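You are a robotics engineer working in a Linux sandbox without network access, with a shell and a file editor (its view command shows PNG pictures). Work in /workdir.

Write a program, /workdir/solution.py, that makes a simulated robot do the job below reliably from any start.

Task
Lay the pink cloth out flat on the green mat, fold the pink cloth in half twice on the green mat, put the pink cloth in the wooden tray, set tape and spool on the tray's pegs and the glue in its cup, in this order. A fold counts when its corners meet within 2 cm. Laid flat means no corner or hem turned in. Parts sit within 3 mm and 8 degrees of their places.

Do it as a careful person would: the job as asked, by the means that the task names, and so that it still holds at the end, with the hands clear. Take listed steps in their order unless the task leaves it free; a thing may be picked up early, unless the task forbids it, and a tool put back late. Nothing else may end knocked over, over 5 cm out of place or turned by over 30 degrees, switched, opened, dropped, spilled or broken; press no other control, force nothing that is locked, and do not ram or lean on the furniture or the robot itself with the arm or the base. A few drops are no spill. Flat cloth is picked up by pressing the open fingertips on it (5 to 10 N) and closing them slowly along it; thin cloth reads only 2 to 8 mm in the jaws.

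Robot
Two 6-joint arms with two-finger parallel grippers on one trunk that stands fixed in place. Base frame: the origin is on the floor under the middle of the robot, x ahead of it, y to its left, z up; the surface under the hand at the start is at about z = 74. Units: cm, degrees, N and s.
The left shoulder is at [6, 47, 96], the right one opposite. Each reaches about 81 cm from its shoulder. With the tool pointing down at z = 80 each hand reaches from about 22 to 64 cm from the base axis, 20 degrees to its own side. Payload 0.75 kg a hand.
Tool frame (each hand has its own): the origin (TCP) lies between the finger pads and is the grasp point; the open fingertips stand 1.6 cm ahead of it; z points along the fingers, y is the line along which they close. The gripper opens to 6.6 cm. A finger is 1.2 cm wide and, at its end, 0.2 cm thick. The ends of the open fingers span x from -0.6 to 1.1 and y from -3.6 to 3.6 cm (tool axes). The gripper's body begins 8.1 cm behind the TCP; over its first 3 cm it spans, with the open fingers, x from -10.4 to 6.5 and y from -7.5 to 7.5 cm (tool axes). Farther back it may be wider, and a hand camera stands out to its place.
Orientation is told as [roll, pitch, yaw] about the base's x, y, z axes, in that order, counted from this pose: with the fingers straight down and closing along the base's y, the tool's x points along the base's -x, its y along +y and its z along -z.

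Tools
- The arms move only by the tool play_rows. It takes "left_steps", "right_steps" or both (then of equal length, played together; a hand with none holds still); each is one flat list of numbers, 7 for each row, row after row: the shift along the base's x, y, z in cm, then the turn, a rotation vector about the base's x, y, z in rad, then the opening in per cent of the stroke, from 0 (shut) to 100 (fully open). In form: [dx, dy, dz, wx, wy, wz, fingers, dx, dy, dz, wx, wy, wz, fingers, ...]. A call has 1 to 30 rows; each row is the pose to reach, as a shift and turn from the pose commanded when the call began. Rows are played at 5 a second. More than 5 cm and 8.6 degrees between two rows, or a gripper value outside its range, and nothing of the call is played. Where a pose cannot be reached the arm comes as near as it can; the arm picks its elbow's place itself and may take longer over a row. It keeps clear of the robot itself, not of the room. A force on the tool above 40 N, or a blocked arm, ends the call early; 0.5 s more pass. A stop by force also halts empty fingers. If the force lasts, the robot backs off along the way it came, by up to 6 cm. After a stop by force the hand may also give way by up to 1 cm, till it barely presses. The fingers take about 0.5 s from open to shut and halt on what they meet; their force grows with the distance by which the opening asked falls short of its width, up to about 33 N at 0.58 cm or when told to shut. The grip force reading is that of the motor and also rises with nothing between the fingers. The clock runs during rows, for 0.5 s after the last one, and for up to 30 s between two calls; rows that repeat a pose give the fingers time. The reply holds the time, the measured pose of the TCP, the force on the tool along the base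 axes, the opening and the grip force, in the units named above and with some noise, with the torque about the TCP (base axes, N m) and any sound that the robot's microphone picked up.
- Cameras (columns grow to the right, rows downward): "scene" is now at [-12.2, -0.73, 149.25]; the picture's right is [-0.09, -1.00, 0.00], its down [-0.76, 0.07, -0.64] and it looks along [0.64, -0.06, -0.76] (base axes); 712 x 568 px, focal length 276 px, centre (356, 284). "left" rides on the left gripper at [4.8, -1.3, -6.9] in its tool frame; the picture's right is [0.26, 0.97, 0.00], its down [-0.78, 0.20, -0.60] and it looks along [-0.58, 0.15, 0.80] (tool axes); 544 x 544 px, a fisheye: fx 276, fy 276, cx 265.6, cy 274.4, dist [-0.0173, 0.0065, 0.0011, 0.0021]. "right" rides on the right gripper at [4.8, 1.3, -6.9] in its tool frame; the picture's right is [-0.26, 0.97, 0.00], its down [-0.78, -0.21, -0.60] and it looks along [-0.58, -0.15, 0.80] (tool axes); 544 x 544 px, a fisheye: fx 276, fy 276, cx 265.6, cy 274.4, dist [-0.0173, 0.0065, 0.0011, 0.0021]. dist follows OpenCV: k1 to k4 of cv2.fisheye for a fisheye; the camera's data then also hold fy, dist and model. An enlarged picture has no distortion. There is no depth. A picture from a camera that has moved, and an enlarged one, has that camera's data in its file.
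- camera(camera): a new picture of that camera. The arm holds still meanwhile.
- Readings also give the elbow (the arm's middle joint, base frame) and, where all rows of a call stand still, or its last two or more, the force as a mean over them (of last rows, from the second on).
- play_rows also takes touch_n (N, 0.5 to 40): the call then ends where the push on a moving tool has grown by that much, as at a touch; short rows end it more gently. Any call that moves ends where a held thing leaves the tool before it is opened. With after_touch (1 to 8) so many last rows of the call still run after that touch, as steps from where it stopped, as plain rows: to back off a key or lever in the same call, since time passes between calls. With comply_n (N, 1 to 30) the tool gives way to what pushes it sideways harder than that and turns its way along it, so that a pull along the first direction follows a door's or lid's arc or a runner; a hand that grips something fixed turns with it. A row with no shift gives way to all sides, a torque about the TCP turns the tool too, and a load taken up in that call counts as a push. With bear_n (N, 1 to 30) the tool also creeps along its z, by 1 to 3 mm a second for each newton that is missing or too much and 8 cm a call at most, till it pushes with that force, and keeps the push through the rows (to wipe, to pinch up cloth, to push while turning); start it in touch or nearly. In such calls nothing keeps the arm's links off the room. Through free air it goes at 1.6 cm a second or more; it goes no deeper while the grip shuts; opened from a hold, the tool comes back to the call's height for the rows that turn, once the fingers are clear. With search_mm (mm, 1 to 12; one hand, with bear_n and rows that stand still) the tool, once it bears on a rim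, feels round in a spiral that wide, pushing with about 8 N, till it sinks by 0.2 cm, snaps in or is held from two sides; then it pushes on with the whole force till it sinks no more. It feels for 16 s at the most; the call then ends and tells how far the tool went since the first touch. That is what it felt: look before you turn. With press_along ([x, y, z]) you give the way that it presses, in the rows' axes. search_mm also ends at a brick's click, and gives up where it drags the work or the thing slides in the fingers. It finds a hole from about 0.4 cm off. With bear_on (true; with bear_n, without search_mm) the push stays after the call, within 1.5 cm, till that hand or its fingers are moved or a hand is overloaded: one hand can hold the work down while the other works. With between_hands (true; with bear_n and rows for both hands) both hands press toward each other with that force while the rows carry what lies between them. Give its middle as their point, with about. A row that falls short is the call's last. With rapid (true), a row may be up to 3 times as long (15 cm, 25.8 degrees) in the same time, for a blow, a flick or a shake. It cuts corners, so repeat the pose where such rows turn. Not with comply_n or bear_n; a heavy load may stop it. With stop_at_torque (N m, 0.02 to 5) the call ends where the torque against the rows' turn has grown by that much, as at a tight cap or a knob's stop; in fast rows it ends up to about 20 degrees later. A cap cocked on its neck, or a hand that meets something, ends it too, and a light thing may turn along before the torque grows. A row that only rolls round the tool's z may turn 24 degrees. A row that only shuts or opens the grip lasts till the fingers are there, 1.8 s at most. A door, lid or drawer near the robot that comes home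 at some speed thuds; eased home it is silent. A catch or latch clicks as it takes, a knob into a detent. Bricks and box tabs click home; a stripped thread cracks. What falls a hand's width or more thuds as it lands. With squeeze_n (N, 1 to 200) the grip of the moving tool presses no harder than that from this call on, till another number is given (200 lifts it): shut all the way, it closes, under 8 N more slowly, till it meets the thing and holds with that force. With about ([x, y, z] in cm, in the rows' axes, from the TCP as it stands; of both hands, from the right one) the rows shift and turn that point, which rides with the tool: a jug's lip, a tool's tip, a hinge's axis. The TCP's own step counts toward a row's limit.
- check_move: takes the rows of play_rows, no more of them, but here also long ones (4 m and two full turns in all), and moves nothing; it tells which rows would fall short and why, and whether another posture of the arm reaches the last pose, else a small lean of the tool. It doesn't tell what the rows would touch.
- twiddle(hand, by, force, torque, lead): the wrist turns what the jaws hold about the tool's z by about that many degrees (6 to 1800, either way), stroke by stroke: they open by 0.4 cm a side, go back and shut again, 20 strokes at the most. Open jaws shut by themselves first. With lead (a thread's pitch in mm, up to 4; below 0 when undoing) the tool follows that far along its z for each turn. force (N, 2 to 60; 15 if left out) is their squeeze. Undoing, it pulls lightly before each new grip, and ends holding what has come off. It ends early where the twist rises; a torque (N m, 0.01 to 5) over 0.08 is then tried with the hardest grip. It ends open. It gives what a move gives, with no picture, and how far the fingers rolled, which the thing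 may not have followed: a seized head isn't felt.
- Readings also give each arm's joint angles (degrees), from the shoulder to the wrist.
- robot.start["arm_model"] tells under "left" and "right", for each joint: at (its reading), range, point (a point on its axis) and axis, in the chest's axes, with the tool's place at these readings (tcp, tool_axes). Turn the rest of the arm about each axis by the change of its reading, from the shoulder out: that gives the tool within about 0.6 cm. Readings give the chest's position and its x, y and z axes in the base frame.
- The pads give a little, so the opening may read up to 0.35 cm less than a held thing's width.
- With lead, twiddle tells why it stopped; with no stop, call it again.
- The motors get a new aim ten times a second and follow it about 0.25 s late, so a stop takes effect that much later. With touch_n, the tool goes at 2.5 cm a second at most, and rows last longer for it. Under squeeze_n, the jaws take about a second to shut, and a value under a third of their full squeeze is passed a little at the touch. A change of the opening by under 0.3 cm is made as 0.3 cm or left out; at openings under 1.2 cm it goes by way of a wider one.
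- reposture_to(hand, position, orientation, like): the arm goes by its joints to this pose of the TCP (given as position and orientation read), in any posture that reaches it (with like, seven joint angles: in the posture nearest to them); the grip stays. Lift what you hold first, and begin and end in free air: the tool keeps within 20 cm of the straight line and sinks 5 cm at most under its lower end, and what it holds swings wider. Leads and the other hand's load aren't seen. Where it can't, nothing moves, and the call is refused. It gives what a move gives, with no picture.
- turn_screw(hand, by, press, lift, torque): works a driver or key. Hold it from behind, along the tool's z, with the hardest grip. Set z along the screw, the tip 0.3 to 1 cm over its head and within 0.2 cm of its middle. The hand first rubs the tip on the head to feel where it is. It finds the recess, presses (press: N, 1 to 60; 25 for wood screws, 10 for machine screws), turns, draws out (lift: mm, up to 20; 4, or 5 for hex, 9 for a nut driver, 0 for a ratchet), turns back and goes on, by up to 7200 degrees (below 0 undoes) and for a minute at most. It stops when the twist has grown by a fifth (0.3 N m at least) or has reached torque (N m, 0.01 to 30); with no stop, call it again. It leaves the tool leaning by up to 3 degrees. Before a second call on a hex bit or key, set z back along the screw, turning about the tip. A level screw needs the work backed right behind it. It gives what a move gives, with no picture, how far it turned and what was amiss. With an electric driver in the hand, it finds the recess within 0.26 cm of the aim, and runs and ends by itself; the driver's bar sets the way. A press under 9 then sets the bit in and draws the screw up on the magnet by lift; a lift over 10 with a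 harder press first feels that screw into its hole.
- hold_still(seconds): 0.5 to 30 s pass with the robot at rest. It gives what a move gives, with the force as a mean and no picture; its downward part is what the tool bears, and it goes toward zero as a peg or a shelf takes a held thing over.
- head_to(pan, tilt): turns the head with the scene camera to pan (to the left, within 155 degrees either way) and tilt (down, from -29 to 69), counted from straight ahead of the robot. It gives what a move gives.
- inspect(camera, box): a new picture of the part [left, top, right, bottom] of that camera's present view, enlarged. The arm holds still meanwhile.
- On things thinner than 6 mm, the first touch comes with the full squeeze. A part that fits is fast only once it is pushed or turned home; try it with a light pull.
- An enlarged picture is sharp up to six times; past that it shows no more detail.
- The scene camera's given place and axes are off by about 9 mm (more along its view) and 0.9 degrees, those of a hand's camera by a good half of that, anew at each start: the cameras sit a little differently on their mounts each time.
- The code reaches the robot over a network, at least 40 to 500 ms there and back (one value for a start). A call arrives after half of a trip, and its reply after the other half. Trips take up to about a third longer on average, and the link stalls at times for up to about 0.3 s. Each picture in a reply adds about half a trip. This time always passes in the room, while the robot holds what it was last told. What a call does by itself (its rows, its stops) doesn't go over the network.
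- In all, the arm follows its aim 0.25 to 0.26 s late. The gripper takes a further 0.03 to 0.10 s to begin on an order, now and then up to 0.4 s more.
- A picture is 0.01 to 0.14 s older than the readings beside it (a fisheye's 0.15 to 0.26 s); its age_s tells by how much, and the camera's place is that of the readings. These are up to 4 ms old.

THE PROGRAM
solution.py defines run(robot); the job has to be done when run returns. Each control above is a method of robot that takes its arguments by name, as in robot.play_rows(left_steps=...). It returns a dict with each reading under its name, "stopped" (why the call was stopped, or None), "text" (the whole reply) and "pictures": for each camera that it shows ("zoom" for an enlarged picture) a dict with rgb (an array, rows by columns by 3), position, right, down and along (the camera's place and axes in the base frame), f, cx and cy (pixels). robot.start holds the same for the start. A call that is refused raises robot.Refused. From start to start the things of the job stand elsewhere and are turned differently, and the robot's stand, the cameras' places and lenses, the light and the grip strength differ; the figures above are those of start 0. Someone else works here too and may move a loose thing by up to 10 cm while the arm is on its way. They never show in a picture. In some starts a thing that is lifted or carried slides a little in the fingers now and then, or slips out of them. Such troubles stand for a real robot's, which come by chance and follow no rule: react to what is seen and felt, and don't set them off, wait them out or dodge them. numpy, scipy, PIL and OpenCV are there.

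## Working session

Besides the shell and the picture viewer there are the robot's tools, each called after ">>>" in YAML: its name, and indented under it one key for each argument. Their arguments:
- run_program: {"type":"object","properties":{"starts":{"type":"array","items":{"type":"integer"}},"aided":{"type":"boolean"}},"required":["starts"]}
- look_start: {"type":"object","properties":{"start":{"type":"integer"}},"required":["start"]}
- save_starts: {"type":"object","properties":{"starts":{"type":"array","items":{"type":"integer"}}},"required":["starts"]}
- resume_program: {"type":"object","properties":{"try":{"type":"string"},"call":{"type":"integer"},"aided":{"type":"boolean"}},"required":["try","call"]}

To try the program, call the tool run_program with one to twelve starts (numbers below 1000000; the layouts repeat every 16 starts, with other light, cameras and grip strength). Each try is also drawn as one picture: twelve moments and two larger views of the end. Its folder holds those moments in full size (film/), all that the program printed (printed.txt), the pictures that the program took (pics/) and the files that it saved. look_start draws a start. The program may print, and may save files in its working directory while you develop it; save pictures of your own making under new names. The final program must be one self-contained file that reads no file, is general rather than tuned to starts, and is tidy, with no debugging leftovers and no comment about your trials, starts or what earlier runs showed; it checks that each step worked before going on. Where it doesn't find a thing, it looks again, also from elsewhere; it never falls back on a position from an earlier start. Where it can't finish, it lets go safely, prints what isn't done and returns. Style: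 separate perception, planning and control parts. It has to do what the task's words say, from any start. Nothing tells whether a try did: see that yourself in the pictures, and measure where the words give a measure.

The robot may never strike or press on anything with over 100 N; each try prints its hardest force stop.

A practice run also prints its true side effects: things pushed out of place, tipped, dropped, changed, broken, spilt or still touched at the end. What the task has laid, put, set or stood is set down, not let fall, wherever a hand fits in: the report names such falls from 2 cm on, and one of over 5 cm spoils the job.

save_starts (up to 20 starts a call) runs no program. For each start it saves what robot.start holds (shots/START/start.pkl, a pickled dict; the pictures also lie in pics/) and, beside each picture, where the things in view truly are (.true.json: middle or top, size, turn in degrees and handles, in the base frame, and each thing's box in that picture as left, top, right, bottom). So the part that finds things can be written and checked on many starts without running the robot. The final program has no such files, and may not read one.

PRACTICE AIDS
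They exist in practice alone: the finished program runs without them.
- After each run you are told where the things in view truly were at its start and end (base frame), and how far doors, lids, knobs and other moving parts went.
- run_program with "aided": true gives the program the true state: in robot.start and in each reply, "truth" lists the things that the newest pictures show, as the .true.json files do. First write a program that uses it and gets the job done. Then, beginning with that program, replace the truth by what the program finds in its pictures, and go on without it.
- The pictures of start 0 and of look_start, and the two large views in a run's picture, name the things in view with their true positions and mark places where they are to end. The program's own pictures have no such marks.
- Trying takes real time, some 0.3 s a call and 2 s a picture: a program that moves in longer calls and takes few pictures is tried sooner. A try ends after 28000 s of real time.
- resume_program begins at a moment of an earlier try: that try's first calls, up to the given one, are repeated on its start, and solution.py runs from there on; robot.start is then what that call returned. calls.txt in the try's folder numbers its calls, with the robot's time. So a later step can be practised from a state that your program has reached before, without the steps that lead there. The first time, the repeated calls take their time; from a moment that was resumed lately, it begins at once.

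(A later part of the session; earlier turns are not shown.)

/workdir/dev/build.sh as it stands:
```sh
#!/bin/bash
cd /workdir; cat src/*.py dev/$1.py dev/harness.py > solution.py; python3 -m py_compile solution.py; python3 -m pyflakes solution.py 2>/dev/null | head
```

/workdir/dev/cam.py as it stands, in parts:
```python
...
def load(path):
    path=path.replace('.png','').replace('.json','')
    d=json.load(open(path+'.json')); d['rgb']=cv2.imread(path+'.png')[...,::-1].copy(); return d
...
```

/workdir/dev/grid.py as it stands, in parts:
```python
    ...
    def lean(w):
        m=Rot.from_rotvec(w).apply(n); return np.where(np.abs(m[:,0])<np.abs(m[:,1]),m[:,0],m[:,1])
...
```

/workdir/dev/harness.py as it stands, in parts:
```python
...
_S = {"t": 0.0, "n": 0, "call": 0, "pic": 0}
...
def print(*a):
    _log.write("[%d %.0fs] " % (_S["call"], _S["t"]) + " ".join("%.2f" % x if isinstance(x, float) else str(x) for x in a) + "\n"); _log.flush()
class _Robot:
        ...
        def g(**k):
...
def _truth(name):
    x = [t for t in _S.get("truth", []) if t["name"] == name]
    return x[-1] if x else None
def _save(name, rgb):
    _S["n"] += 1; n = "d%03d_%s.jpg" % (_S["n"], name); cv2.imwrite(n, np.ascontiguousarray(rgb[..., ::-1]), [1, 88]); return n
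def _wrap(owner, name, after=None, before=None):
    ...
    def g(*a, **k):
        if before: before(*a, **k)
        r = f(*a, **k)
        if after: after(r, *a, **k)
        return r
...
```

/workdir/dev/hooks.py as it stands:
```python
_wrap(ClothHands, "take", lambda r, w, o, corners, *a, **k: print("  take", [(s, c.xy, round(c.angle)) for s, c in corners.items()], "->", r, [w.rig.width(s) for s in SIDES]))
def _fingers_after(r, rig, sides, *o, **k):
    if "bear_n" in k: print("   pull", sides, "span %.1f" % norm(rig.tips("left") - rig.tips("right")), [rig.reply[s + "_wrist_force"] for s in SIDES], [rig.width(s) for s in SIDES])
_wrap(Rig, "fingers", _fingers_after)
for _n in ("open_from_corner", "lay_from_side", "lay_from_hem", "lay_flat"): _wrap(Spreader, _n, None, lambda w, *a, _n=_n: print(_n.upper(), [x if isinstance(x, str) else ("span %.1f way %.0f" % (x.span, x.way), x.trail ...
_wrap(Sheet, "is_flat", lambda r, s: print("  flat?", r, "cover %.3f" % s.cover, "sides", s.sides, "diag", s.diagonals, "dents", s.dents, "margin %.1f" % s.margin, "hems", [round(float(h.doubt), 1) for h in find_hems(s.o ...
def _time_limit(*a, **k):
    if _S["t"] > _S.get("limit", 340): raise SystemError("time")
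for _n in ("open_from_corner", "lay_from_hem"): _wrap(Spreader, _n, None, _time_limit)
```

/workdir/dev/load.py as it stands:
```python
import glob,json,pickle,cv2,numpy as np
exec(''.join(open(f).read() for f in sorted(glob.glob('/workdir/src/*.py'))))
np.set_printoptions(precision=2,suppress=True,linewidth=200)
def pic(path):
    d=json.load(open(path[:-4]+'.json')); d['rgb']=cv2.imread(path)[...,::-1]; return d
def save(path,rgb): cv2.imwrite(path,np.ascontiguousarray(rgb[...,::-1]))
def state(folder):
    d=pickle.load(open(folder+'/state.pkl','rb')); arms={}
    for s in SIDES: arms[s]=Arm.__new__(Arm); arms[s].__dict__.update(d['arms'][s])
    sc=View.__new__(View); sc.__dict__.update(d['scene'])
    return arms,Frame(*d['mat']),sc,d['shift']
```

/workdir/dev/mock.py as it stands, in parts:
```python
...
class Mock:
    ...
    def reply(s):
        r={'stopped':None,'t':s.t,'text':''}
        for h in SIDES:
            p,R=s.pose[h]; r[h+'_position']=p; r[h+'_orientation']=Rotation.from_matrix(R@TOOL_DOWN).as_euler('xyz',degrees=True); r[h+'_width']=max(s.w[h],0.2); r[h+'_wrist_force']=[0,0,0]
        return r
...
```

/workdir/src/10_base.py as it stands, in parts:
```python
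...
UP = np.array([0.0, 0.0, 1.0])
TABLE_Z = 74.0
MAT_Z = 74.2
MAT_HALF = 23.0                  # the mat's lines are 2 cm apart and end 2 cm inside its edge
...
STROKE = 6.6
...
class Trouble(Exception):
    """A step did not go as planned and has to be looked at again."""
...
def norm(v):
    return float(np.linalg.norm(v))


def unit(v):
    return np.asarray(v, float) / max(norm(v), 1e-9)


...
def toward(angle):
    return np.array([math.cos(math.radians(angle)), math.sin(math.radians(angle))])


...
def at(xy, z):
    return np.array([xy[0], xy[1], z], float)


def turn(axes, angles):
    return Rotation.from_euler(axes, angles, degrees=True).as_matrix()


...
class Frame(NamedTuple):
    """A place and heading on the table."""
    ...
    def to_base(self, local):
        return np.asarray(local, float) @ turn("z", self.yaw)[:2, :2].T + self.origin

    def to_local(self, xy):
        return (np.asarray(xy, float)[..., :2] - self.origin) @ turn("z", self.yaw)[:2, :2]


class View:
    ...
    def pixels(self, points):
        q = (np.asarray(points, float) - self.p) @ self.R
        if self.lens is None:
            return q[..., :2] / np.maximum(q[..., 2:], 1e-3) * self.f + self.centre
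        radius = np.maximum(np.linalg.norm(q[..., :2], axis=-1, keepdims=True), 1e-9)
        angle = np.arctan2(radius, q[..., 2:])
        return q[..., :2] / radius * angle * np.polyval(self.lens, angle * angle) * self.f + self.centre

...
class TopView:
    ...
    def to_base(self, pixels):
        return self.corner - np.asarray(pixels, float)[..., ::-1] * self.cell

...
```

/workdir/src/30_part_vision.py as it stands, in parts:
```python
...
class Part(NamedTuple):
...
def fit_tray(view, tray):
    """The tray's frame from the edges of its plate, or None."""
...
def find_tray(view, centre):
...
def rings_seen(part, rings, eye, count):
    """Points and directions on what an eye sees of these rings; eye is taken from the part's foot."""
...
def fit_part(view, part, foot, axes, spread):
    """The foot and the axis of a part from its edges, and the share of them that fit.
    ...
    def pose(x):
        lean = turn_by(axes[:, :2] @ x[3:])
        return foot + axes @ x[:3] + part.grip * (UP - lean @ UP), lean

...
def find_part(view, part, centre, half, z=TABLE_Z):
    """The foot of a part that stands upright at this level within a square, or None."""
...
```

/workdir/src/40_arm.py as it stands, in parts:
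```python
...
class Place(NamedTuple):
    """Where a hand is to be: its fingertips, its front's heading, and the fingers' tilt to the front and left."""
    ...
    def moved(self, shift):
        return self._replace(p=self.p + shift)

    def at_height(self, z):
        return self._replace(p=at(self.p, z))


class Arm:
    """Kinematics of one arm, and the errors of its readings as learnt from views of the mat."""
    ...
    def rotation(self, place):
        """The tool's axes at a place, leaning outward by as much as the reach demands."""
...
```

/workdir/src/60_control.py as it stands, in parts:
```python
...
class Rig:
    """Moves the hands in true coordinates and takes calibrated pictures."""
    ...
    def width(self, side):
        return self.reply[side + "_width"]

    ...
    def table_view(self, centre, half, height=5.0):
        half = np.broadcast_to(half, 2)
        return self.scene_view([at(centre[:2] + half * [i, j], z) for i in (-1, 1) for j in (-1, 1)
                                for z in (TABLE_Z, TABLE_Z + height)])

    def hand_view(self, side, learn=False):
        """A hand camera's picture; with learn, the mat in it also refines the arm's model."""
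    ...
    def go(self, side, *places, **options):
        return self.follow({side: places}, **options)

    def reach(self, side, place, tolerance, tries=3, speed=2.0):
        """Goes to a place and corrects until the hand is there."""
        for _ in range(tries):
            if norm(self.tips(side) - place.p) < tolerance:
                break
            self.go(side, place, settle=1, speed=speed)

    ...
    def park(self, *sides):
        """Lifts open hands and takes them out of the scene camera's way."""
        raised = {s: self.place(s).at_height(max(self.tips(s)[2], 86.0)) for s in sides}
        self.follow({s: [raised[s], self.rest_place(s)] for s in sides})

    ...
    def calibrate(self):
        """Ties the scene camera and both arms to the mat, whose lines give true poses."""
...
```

```bash
cd /workdir; cat > src/55_part_plan.py <<'E'


class Room:
    """What stands about the tray, for telling how clear of it a hand and its load stay."""
    DECK = (19.3, 83.6)          # the robot's own deck ends at this x, and is this high

    def __init__(self, arm, tray, standing):
        self.arm, self.tray = arm, tray
        self.posts = [(foot, part.radius, foot[2] + part.height) for part, foot in standing.items()]
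        self.posts += [(tray.to_base(part.seat), radius, TRAY_Z + part.lip) for part, radius in zip(PARTS, (1.2, 0.5, 2.3))]
        self.posts.append((arm.shoulder, 9.0, arm.shoulder[2]))

    def clearance(self, points):
        z = points[:, 2]
        gaps = [np.maximum(np.linalg.norm(points[:, :2] - xy[:2], axis=1) - radius, z - top) for xy, radius, top in self.posts]
        gaps.append(np.maximum(np.abs(self.tray.to_local(points)).max(1) - TRAY_HALF, z - TRAY_RIM_Z))
        gaps.append(np.maximum(points[:, 0] - self.DECK[0], z - self.DECK[1]))
        return float(np.min(gaps))

    def hand_clearance(self, place, opening):
        fingers = [(x * (0.65 + 0.28 * h), side * (opening / 2 + thick * min(0.25 + 0.38 * h, 2.6)), -h)
                   for h in (0.0, 1.2, 2.5, 4.0, 6.0, 8.0) for x in (-1, 0, 1) for side in (-1, 1) for thick in (0, 1)]
        body = [(x, y * half, -9.7) for x, half in ((-10.7, 3.0), (-7.0, 4.0), (-3.0, 7.5), (0.0, 7.5), (3.0, 7.5))
                for y in (-1.0, -0.5, 0.0, 0.5, 1.0)]
        camera = [(x, y, -7.5) for x in (4.0, 6.2) for y in (-3.0, 0.0, 3.0)]
        return self.clearance(place.p + np.array(fingers + body + camera) @ self.arm.rotation(place).T)

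    def grasp(self, part, foot):
        """The grasp from above that stays clearest, is little tilted and needs little turning afterwards."""
        def merit(place):
            clearance = min(self.hand_clearance(place.moved(rise * UP), grasp_opening(part)) for rise in (0.0, 2.0, 4.0))
            return min(clearance, 1.3) - abs(place.tilt) / 60.0 - abs(place.heading - self.tray.yaw) / 200.0

        places = [Place(foot + part.grip * UP, heading, tilt) for heading in range(-105, 106, 15) for tilt in (0, -10, -20)]
        return max(places, key=merit)

    def route(self, part, start, end):
        """Places that take a held part round whatever stands between, staying low for as long as they can."""
        def clearance(path):
            ring = np.array([at(part.radius * toward(a), z - part.grip) for a in range(0, 360, 30) for z in (0.0, part.height)])
            places = [Place(*(np.add(m, u * np.subtract(n, m)) for m, n in zip(a, b)))
                      for a, b in zip([start] + path, path) for u in np.linspace(0.1, 1.0, 10)]
            return min(min(self.clearance(place.p + ring), self.hand_clearance(place, 2 * part.radius)) for place in places)

        way, options = unit((end.p - start.p)[:2]), []
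        for level, aside, back in itertools.product((0.0, 1.5, 7.0), (0.0, 4.0, -4.0, 8.0, -8.0), (5.5, 11.0)):
            via = end._replace(p=at(end.p[:2] - back * way + aside * way[::-1] * [-1, 1], end.p[2] + level))
            for rise in (start.p[2] + 1.3, via.p[2]):
                path = [start.at_height(rise), via._replace(heading=(start.heading + end.heading) / 2), end.moved(level * UP), end]
                options.append((clearance(path[:3]), path))
                if options[-1][0] > 0.3:
                    return path
        return max(options, key=lambda option: option[0])[1]


def grasp_opening(part):
    return min(2 * part.radius + 1.7, STROKE)
E
cat > src/90_parts.py <<'E'


# ======================================================================== the job: parts

class Hold(NamedTuple):
    """A held part's foot and axis in the tool's axes, the foot counted from the fingertips."""
    foot: np.ndarray
    axis: np.ndarray


class Setter:
    """Sets the parts on their pegs and in the cup, with the right hand."""
    SIDE = "right"
    SQUEEZE = 16.0

    def __init__(self, rig):
        self.rig, self.arm = rig, rig.arms[self.SIDE]
        self.tray = None

    def survey(self):
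        """Finds the tray, and where the parts stand."""
        rig = self.rig
        rig.park(self.SIDE)
        centre = rig.mat.to_base([0.0, -38.0])
        view = rig.table_view(centre, (28.0, 30.0), 10.0)
        self.tray = find_tray(view, centre)
        if self.tray is None:
            raise Trouble("the tray is not in view")
        standing = {}
        for part in PARTS:
            foot = find_part(view, part, self.tray.to_base([-14.0, 0.0]), 32.0)
            if foot is not None and self.level_at(foot) != TABLE_Z:
                foot = find_part(view, part, foot, 2.0, self.level_at(foot))
            if foot is not None:
                standing[part] = foot
        return standing

    def level_at(self, xy):
        x, y = self.tray.to_local(xy)
        if TRAY_NEAR - 1.0 < x < TRAY_HALF and abs(y) < TRAY_HALF + 1.0:
            return TRAY_Z
        return MAT_Z if np.abs(self.rig.mat.to_local(xy)).max() < MAT_HALF else TABLE_Z

    def is_seated(self, part, foot):
        return foot is not None and norm(self.tray.to_local(foot) - part.seat) < 0.35

    def run(self):
        for _ in range(15):
            try:
                standing = self.survey()
                todo = [part for part in PARTS if not self.is_seated(part, standing.get(part))]
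                if not todo:
                    return
                if todo[0] not in standing:
                    raise Trouble(f"the {todo[0].name} is not in view")
                foot = standing.pop(todo[0])
                self.set(todo[0], foot, Room(self.arm, self.tray, standing))
            except Trouble as trouble:
                print("setting:", trouble)
                self.let_go()
        raise Trouble("not all parts are in their places")

    def let_go(self):
        rig = self.rig
        rig.fingers([self.SIDE], min(max(rig.width(self.SIDE) + 1.2, 4.5), STROKE))

    def set(self, part, foot, room):
        rig, side = self.rig, self.SIDE
        grasp = self.pick(part, foot, room)
        R = rig.pose(side)[1]
        hold = Hold((foot := self.foot) is not None and (foot - rig.tips(side)) @ R * [1, 0, 1], UP @ R)
        above = self.over_seat(part, hold, grasp._replace(heading=self.tray.yaw), part.lip + 0.8)
        rig.go(side, *room.route(part, grasp, above), speed=2.0, settle=2)
        for _ in range(3):
            hold = self.sight(part, hold)
            if self.insert(part, hold):
                break
        else:
            raise Trouble(f"the {part.name} does not go home")
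        rig.fingers([side], grasp_opening(part))
        rig.go(side, rig.place(side).moved((part.height - part.grip + 2.0) * UP), speed=1.5)

    def pick(self, part, foot, room):
        rig, side = self.rig, self.SIDE
        grasp = room.grasp(part, foot)
        above = grasp.at_height(foot[2] + max(part.height, 3.0) + 1.5)
        rig.go(side, above.at_height(TABLE_Z + 15.0), above, opening=STROKE, settle=2)
        self.foot, _, share = fit_part(rig.hand_view(side), part, foot, np.eye(3), (0.4, 0.4, 0.01, 0.001, 0.001))
        if share < 0.4 or norm(self.foot - foot) > 1.0:
            raise Trouble(f"the {part.name} is not where it was")
        grasp = grasp._replace(p=self.foot + part.grip * UP)
        rig.go(side, grasp.at_height(foot[2] + part.height + 0.7), opening=grasp_opening(part), settle=1, speed=1.5)
        rig.go(side, grasp, speed=1.2, settle=1)
        rig.reach(side, grasp, 0.15, tries=2, speed=1.0)
        rig.fingers([side], 0.0, 0.0, squeeze_n=self.SQUEEZE)
        if abs(rig.width(side) - 2 * part.radius + 0.2) > 0.5:
            raise Trouble(f"the {part.name} is not in the hand")
        return grasp

    def over_seat(self, part, hold, place, height):
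        """The place at which the held part stands upright, this high over its seat."""
        axis = turn("z", -place.heading) @ self.arm.rotation(place) @ hold.axis
        place = place._replace(tilt=place.tilt + math.degrees(axis[0]), roll=place.roll + math.degrees(axis[1]))
        return place._replace(p=at(self.tray.to_base(part.seat), TRAY_Z + height) - self.arm.rotation(place) @ hold.foot)

    def sight(self, part, hold):
        """Sees the tray and the held part in one picture; returns how the part is held."""
        rig = self.rig
        view, tips, R = rig.hand_view(self.SIDE), rig.tips(self.SIDE), rig.pose(self.SIDE)[1]
        self.tray = fit_tray(view, self.tray) or self.tray
        foot, axis, share = fit_part(view, part, tips + R @ hold.foot, turn("z", rig.aim[self.SIDE].heading),
                                     (0.3, 0.1, 0.15, 0.01, 0.04))
        return Hold((foot - tips) @ R, axis @ R) if share > 0.4 else hold

    def height_over_seat(self, hold):
        return (self.rig.tips(self.SIDE) + self.rig.pose(self.SIDE)[1] @ hold.foot)[2] - TRAY_Z

    def insert(self, part, hold):
        rig, side = self.rig, self.SIDE
        start = rig.aim[side]
        rig.reach(side, self.over_seat(part, hold, start, part.lip + 0.35), 0.08, tries=4, speed=0.5)
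        rig.go(side, self.over_seat(part, hold, start, part.lip - 0.8), speed=0.35, settle=1, may_stop=True)
        if self.height_over_seat(hold) > part.lip - 0.5:
            rig.fingers([side], 0.0, 0.0, 0.0, bear_n=8.0, search_mm=4, press_along=[0, 0, -1])
        if self.height_over_seat(hold) < part.lip - 0.5:
            rig.go(side, self.over_seat(part, hold, start, -0.1), speed=0.6, settle=1, may_stop=True)
            if self.height_over_seat(self.sight(part, hold)) < 0.4:
                return True
        rig.go(side, self.over_seat(part, hold, start, part.lip + 0.8), speed=1.0, settle=2)
        return False
E
sed -i 's/hold = Hold((foot := self.foot) is not None and (foot - rig.tips(side)) @ R \* \[1, 0, 1\], UP @ R)/hold = Hold((self.foot - rig.tips(side)) @ R * [1, 0, 1], UP @ R)/' src/90_parts.py
cat > dev/p2.py <<'E'

def run(robot):
    rig = Rig(robot); rig.calibrate(); rig.park("left")
    Setter(rig).run()
E
cat >> dev/hooks.py <<'E'
np.set_printoptions(precision=2, suppress=True, linewidth=250)
_PN = {'tape': 'narrow green tape roll', 'spool': 'copper wire spool', 'glue': 'small white glue bottle'}
def _fit_after(r, view, part, foot, axes, spread):
    t = _truth(_PN[part.name]); name = ""
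    if view.lens is not None:
        im = view.rgb.copy(); lean = Rotation.align_vectors([r[1]], [UP])[0].as_matrix()
        for u in view.pixels(r[0] + rings_seen(part, part.rims, (view.p - r[0]) @ lean, 24)[0] @ lean.T): cv2.circle(im, u.round().astype(int).tolist(), 1, (255, 0, 255), -1)
        if _S.get("tray"):
            for u in view.pixels(np.array([at(_S["tray"].to_base(p), TRAY_Z) for p in [(TRAY_NEAR, y) for y in range(-12, 13)] + [(x, y) for x in range(-21, -12) for y in (-12.5, 12.5)]])): cv2.circle(im, u.round().astype(int).tolist(), 1, (0, 255, 255), -1)
        name = _save(part.name, im)
        print("   fit", part.name, name, "moved", r[0] - foot, "axis", np.degrees(r[1][:2]), "share %.2f" % r[2], "local", _S.get("tray") and _S["tray"].to_local(r[0]) - part.seat, "z %.2f" % r[0][2], "truth", t and (t["centre"], t["tilt"]))
_wrap(globals(), "fit_part", _fit_after)
def _tray_after(r, view, tray):
    if r: _S["tray"] = r
    if view.lens is not None: print("   tray", r and (r.origin - tray.origin, round(r.yaw - tray.yaw, 2)))
_wrap(globals(), "fit_tray", _tray_after)
_wrap(Setter, "survey", lambda r, w: print("SURVEY", [(p.name, w.tray.to_local(f) - p.seat, _truth(_PN[p.name]) and (_truth(_PN[p.name])["centre"], _truth(_PN[p.name])["tilt"])) for p, f in r.items()]))
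_wrap(Room, "grasp", lambda r, room, part, foot: print("  grasp", part.name, r, "clear %.2f" % room.hand_clearance(r, grasp_opening(part))))
_wrap(Setter, "pick", lambda r, w, *a: print("  picked", w.rig.width("right"), w.rig.tips("right") - r.p))
_wrap(Setter, "insert", lambda r, w, *a: print("  inserted", r))
def _go_after(r, rig, side, *places, **k):
    if "tray" in _S and k.get("speed", 9) <= 1.5: print("     go z %.2f" % places[-1].p[2], "err", rig.tips(side) - places[-1].p, "F", rig.reply[side + "_wrist_force"], "w", rig.width(side))
_wrap(Rig, "go", _go_after)
E
dev/build.sh p2; python3 - <<'E'
exec(open('/workdir/dev/load.py').read())
import time
for n in range(16):
    st=pickle.load(open(f'/workdir/shots/{n}/start.pkl','rb')); arm=Arm('right',st)
    th={t['name']:t for t in json.load(open(f'/workdir/shots/{n}/pics/000_scene.true.json'))['things']}
    N={'tape':'narrow green tape roll','spool':'copper wire spool','glue':'small white glue bottle'}
    T=Frame(np.array(th['wooden tray']['centre'][:2])+[4.5,0],0.0); S={p:at(th[N[p.name]]['centre'],74) for p in PARTS}; line=''
    for p in PARTS:
        f=S.pop(p); r=Room(arm,T,S); t=time.time(); g=r.grasp(p,f); e=g._replace(p=at(T.to_base(p.seat),74.5+p.lip+.8+p.grip),heading=0.0); path=r.route(p,g,e)
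        line+=' | %s h%d t%d c%.1f rise %.1f via %s %.1fs'%(p.name,g.heading,g.tilt,r.hand_clearance(g,grasp_opening(p)),path[0].p[2]-g.p[2],(path[1].p-e.p).round(0),time.time()-t); S[p]=at(T.to_base(p.seat),74.5)
    print(n,line)
E
```

```text
0  | tape h0 t0 c2.3 rise 1.3 via [-5.  1.  0.] 0.0s | spool h0 t0 c4.3 rise 1.3 via [-5. -0.  0.] 0.0s | glue h0 t0 c1.8 rise 1.3 via [ 2. -5.  0.] 0.0s
1  | tape h0 t-20 c1.4 rise 1.3 via [-5.  0.  0.] 0.0s | spool h0 t-20 c2.2 rise 1.3 via [-5. -1.  0.] 0.0s | glue h0 t-10 c2.1 rise 1.3 via [-5. -3.  0.] 0.0s
2  | tape h-15 t0 c1.3 rise 1.3 via [-5.  1.  0.] 0.0s | spool h0 t0 c2.4 rise 1.3 via [-5.  1.  0.] 0.0s | glue h0 t0 c3.7 rise 1.3 via [-5. -3.  0.] 0.0s
3  | tape h45 t0 c1.6 rise 1.3 via [-5. -0.  0.] 0.0s | spool h0 t0 c3.2 rise 1.3 via [-5.  0.  0.] 0.0s | glue h0 t0 c2.7 rise 1.3 via [ 1. -5.  0.] 0.0s
4  | tape h15 t-20 c1.8 rise 1.3 via [-5.  1.  0.] 0.0s | spool h0 t-20 c0.7 rise 1.3 via [-5.  1.  0.] 0.0s | glue h0 t-10 c2.1 rise 1.3 via [-5. -0.  0.] 0.0s
5  | tape h30 t-20 c0.8 rise 1.3 via [-5. -1.  0.] 0.0s | spool h0 t-20 c1.5 rise 1.3 via [-3. -5.  0.] 0.0s | glue h0 t-10 c2.1 rise 1.3 via [-4.  3.  0.] 0.0s
6  | tape h-45 t0 c1.2 rise 1.3 via [-5. -1.  0.] 0.0s | spool h0 t0 c4.5 rise 1.3 via [-5.  0.  0.] 0.0s | glue h0 t0 c3.2 rise 1.3 via [-4. -3.  0.] 0.0s
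7  | tape h-45 t0 c1.9 rise 1.3 via [-5. -1.  0.] 0.0s | spool h0 t0 c1.0 rise 1.3 via [-5.  0.  0.] 0.0s | glue h0 t0 c4.5 rise 1.3 via [-5.  0.  0.] 0.0s
8  | tape h0 t0 c2.3 rise 1.3 via [-5. -1.  0.] 0.0s | spool h-60 t0 c1.2 rise 4.3 via [-5. -2.  0.] 0.1s | glue h0 t0 c4.8 rise 1.3 via [-5. -0.  0.] 0.0s
9  | tape h0 t-20 c1.6 rise 1.3 via [-6.  0.  0.] 0.0s | spool h0 t-20 c1.6 rise 1.3 via [-5. -0.  0.] 0.0s | glue h0 t-10 c1.9 rise 1.3 via [-5. -1.  0.] 0.0s
10  | tape h0 t0 c1.2 rise 1.3 via [-5.  0.  0.] 0.0s | spool h0 t0 c4.3 rise 1.3 via [-5.  0.  0.] 0.0s | glue h0 t0 c3.9 rise 1.3 via [-4. -4.  0.] 0.0s
11  | tape h0 t-20 c1.9 rise 1.3 via [-5. -0.  0.] 0.0s | spool h0 t-20 c2.1 rise 1.3 via [-5. -2.  0.] 0.0s | glue h0 t0 c3.3 rise 1.3 via [ 0. -6.  0.] 0.0s
12  | tape h30 t0 c1.3 rise 1.3 via [-5. -0.  0.] 0.0s | spool h0 t0 c1.8 rise 1.3 via [-5.  0.  0.] 0.0s | glue h0 t0 c2.5 rise 1.3 via [-5. -1.  0.] 0.0s
13  | tape h0 t-20 c1.2 rise 1.3 via [-5.  0.  0.] 0.0s | spool h0 t-10 c1.5 rise 1.3 via [-5. -1.  0.] 0.0s | glue h0 t-10 c2.4 rise 1.3 via [-3. -4.  0.] 0.0s
14  | tape h-45 t0 c1.6 rise 1.3 via [-5. -0.  0.] 0.0s | spool h0 t0 c2.2 rise 1.3 via [-5.  0.  0.] 0.0s | glue h0 t0 c4.1 rise 1.3 via [-5. -2.  0.] 0.0s
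15  | tape h30 t-20 c1.2 rise 1.3 via [-5.  1.  0.] 0.0s | spool h0 t-10 c1.2 rise 1.3 via [-5.  1.  0.] 0.0s | glue h0 t-10 c2.1 rise 1.3 via [-5. -1.  0.] 0.0s
```

>>> run_program:
  starts: [0,1,4,5,7,8]
  aided: true

```text
start 0: the program ran to its end; ended at 118 s after 75 calls; force stops 0; side effects: none; picture: runs/043_start0/film.png
truly, at the start (base frame, cm): pink cloth middle [48.3, 33.6, 76.1], its own corners [[37.5, 38.9, 75.9], [41.9, 29.7, 75.0], [42.6, 21.3, 76.7], [56.2, 37.4, 74.1]], 23% lying open; green mat top [49.0, -10.0, 74.2], turned -90.0 degrees; wooden tray top [56.0, -47.0, 74.5], turned -90.0 degrees; narrow green tape roll middle [29.1, -37.7, 74.8], turned 178.0 degrees; copper wire spool middle [29.8, -47.5, 76.0], turned -67.0 degrees; small white glue bottle middle [42.5, -64.5, 78.7], turned -23.0 degrees; wooden tray middle [51.5, -47.0, 75.7], turned -90.0 degrees
truly, at the end (base frame, cm): pink cloth middle [48.3, 33.6, 76.1], its own corners [[37.5, 38.9, 75.9], [41.9, 29.7, 75.0], [42.6, 21.3, 76.7], [56.2, 37.4, 74.1]], 23% lying open; green mat top [49.0, -10.0, 74.2], turned -90.0 degrees; wooden tray top [55.9, -47.1, 74.5], turned -90.0 degrees; narrow green tape roll middle [38.6, -38.9, 75.3], turned 179.0 degrees; copper wire spool middle [38.6, -47.1, 76.5], turned -69.0 degrees; small white glue bottle middle [38.7, -55.1, 79.2], turned -23.0 degrees; wooden tray middle [51.4, -47.1, 75.7], turned -90.0 degrees

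start 1: the program ran to its end; ended at 101 s after 77 calls; force stops 0; side effects: none; picture: runs/043_start1/film.png
truly, at the start (base frame, cm): pink cloth middle [45.9, 35.7, 76.7], its own corners [[35.0, 41.4, 74.1], [40.2, 32.4, 77.1], [40.0, 25.0, 74.1], [53.9, 41.6, 74.1]], 23% lying open; green mat top [44.0, -5.0, 74.2], turned -90.0 degrees; wooden tray top [51.0, -42.0, 74.5], turned -90.0 degrees; narrow green tape roll middle [24.0, -33.5, 74.8], turned -177.0 degrees; copper wire spool middle [24.8, -43.6, 76.0], turned -179.0 degrees; small white glue bottle middle [25.1, -55.1, 78.7], turned 149.0 degrees; wooden tray middle [46.5, -42.0, 75.7], turned -90.0 degrees
truly, at the end (base frame, cm): pink cloth middle [45.9, 35.7, 76.7], its own corners [[35.0, 41.4, 74.1], [40.2, 32.4, 77.1], [40.0, 25.0, 74.1], [53.9, 41.6, 74.1]], 23% lying open; green mat top [44.0, -5.0, 74.2], turned -90.0 degrees; wooden tray top [51.3, -42.2, 74.5], turned -90.0 degrees; narrow green tape roll middle [34.0, -33.9, 75.3], turned -175.0 degrees; copper wire spool middle [33.9, -42.1, 76.5], turned -178.0 degrees; small white glue bottle middle [33.9, -50.1, 79.2], turned 151.0 degrees; wooden tray middle [46.8, -42.2, 75.7], turned -90.0 degrees

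start 4: the program ran to its end; ended at 110 s after 86 calls; force stops 0; side effects: none; picture: runs/043_start4/film.png
truly, at the start (base frame, cm): pink cloth middle [44.1, 36.0, 76.5], its own corners [[38.2, 45.6, 74.2], [38.7, 35.5, 74.1], [34.3, 26.9, 74.1], [50.5, 38.9, 74.0]], 27% lying open; green mat top [44.0, -5.0, 74.2], turned -90.0 degrees; wooden tray top [51.0, -42.0, 74.5], turned -90.0 degrees; narrow green tape roll middle [25.0, -32.5, 74.8], turned -180.0 degrees; copper wire spool middle [23.3, -39.9, 76.0], turned 179.0 degrees; small white glue bottle middle [24.5, -50.5, 78.7], turned 43.0 degrees; wooden tray middle [46.5, -42.0, 75.7], turned -90.0 degrees
truly, at the end (base frame, cm): pink cloth middle [44.1, 36.0, 76.5], its own corners [[38.2, 45.6, 74.2], [38.7, 35.5, 74.1], [34.3, 26.9, 74.1], [50.5, 38.9, 74.0]], 27% lying open; green mat top [44.0, -5.0, 74.2], turned -90.0 degrees; wooden tray top [51.2, -42.1, 74.5], turned -90.0 degrees; narrow green tape roll middle [33.9, -33.9, 75.3], turned 165.0 degrees; copper wire spool middle [33.9, -42.1, 76.5], turned 135.0 degrees; small white glue bottle middle [33.8, -50.1, 79.2], turned 44.0 degrees; wooden tray middle [46.7, -42.1, 75.7], turned -90.0 degrees

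start 5: the program ran to its end; ended at 266 s after 167 calls; force stops 7, the hardest at 70 N; side effects: none; picture: runs/043_start5/film.png
truly, at the start (base frame, cm): pink cloth middle [38.0, 35.4, 76.5], its own corners [[31.1, 45.6, 74.8], [32.3, 35.2, 76.5], [29.1, 24.3, 75.2], [49.7, 37.7, 74.1]], 27% lying open; green mat top [44.0, -5.0, 74.2], turned -90.0 degrees; wooden tray top [51.0, -42.0, 74.5], turned -90.0 degrees; narrow green tape roll middle [24.4, -36.3, 74.8], turned 173.0 degrees; copper wire spool middle [24.1, -59.1, 76.0], turned -120.0 degrees; small white glue bottle middle [24.8, -43.7, 78.7], turned 142.0 degrees; wooden tray middle [46.5, -42.0, 75.7], turned -90.0 degrees
truly, at the end (base frame, cm): pink cloth middle [38.0, 35.4, 76.5], its own corners [[31.1, 45.6, 74.8], [32.3, 35.2, 76.5], [29.1, 24.3, 75.2], [49.7, 37.7, 74.1]], 27% lying open; green mat top [44.0, -5.0, 74.2], turned -90.0 degrees; wooden tray top [49.9, -45.0, 74.5], turned -83.0 degrees; narrow green tape roll middle [31.7, -39.0, 75.3], turned 149.0 degrees; copper wire spool middle [20.4, -42.6, 75.9], turned 73.0 degrees; small white glue bottle middle [25.0, -41.3, 78.7], turned 128.0 degrees; wooden tray middle [45.5, -45.5, 75.7], turned -83.0 degrees
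EXC in run
    Setter(rig).run()
    ~~~~~~~~~~~~~~~^^
  File "solution.py", line 1449, in run
    raise Trouble("not all parts are in their places")
<run_path>.Trouble: not all parts are in their places

start 7: the program ran to its end; ended at 110 s after 77 calls; force stops 0; side effects: none; picture: runs/043_start7/film.png
truly, at the start (base frame, cm): pink cloth middle [47.5, 32.1, 76.5], its own corners [[36.7, 33.5, 74.3], [43.6, 27.7, 74.1], [43.6, 23.8, 74.6], [50.9, 37.3, 74.1]], 20% lying open; green mat top [49.0, -10.0, 74.2], turned -90.0 degrees; wooden tray top [56.0, -47.0, 74.5], turned -90.0 degrees; narrow green tape roll middle [29.9, -39.7, 74.8], turned -175.0 degrees; copper wire spool middle [30.6, -46.9, 76.0], turned 172.0 degrees; small white glue bottle middle [30.0, -54.9, 78.7], turned -167.0 degrees; wooden tray middle [51.5, -47.0, 75.7], turned -90.0 degrees
truly, at the end (base frame, cm): pink cloth middle [47.5, 32.1, 76.5], its own corners [[36.7, 33.5, 74.3], [43.6, 27.7, 74.1], [43.6, 23.8, 74.6], [50.9, 37.3, 74.1]], 20% lying open; green mat top [49.0, -10.0, 74.2], turned -90.0 degrees; wooden tray top [56.0, -47.0, 74.5], turned -90.0 degrees; narrow green tape roll middle [38.7, -38.8, 75.3], turned -128.0 degrees; copper wire spool middle [38.6, -47.0, 76.5], turned 173.0 degrees; small white glue bottle middle [38.7, -55.0, 79.2], turned -164.0 degrees; wooden tray middle [51.5, -47.0, 75.7], turned -90.0 degrees

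start 8: the program ran to its end; ended at 99 s after 73 calls; force stops 0; side effects: none; picture: runs/043_start8/film.png
truly, at the start (base frame, cm): pink cloth middle [53.9, 31.2, 76.5], its own corners [[45.2, 40.0, 74.8], [48.9, 30.3, 75.6], [44.3, 20.4, 75.1], [58.6, 35.4, 75.2]], 24% lying open; green mat top [49.0, -10.0, 74.2], turned -90.0 degrees; wooden tray top [56.0, -47.0, 74.5], turned -90.0 degrees; narrow green tape roll middle [29.6, -40.5, 74.8], turned 172.0 degrees; copper wire spool middle [29.0, -49.8, 76.0], turned -179.0 degrees; small white glue bottle middle [30.4, -55.7, 78.7], turned -61.0 degrees; wooden tray middle [51.5, -47.0, 75.7], turned -90.0 degrees
truly, at the end (base frame, cm): pink cloth middle [53.9, 31.2, 76.5], its own corners [[45.2, 40.0, 74.8], [48.9, 30.3, 75.6], [44.3, 20.4, 75.1], [58.6, 35.4, 75.2]], 24% lying open; green mat top [49.0, -10.0, 74.2], turned -90.0 degrees; wooden tray top [55.9, -47.1, 74.5], turned -90.0 degrees; narrow green tape roll middle [38.6, -38.9, 75.3], turned 172.0 degrees; copper wire spool middle [38.5, -47.1, 76.5], turned -122.0 degrees; small white glue bottle middle [38.5, -55.1, 79.2], turned -61.0 degrees; wooden tray middle [51.4, -47.1, 75.7], turned -90.0 degrees
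```

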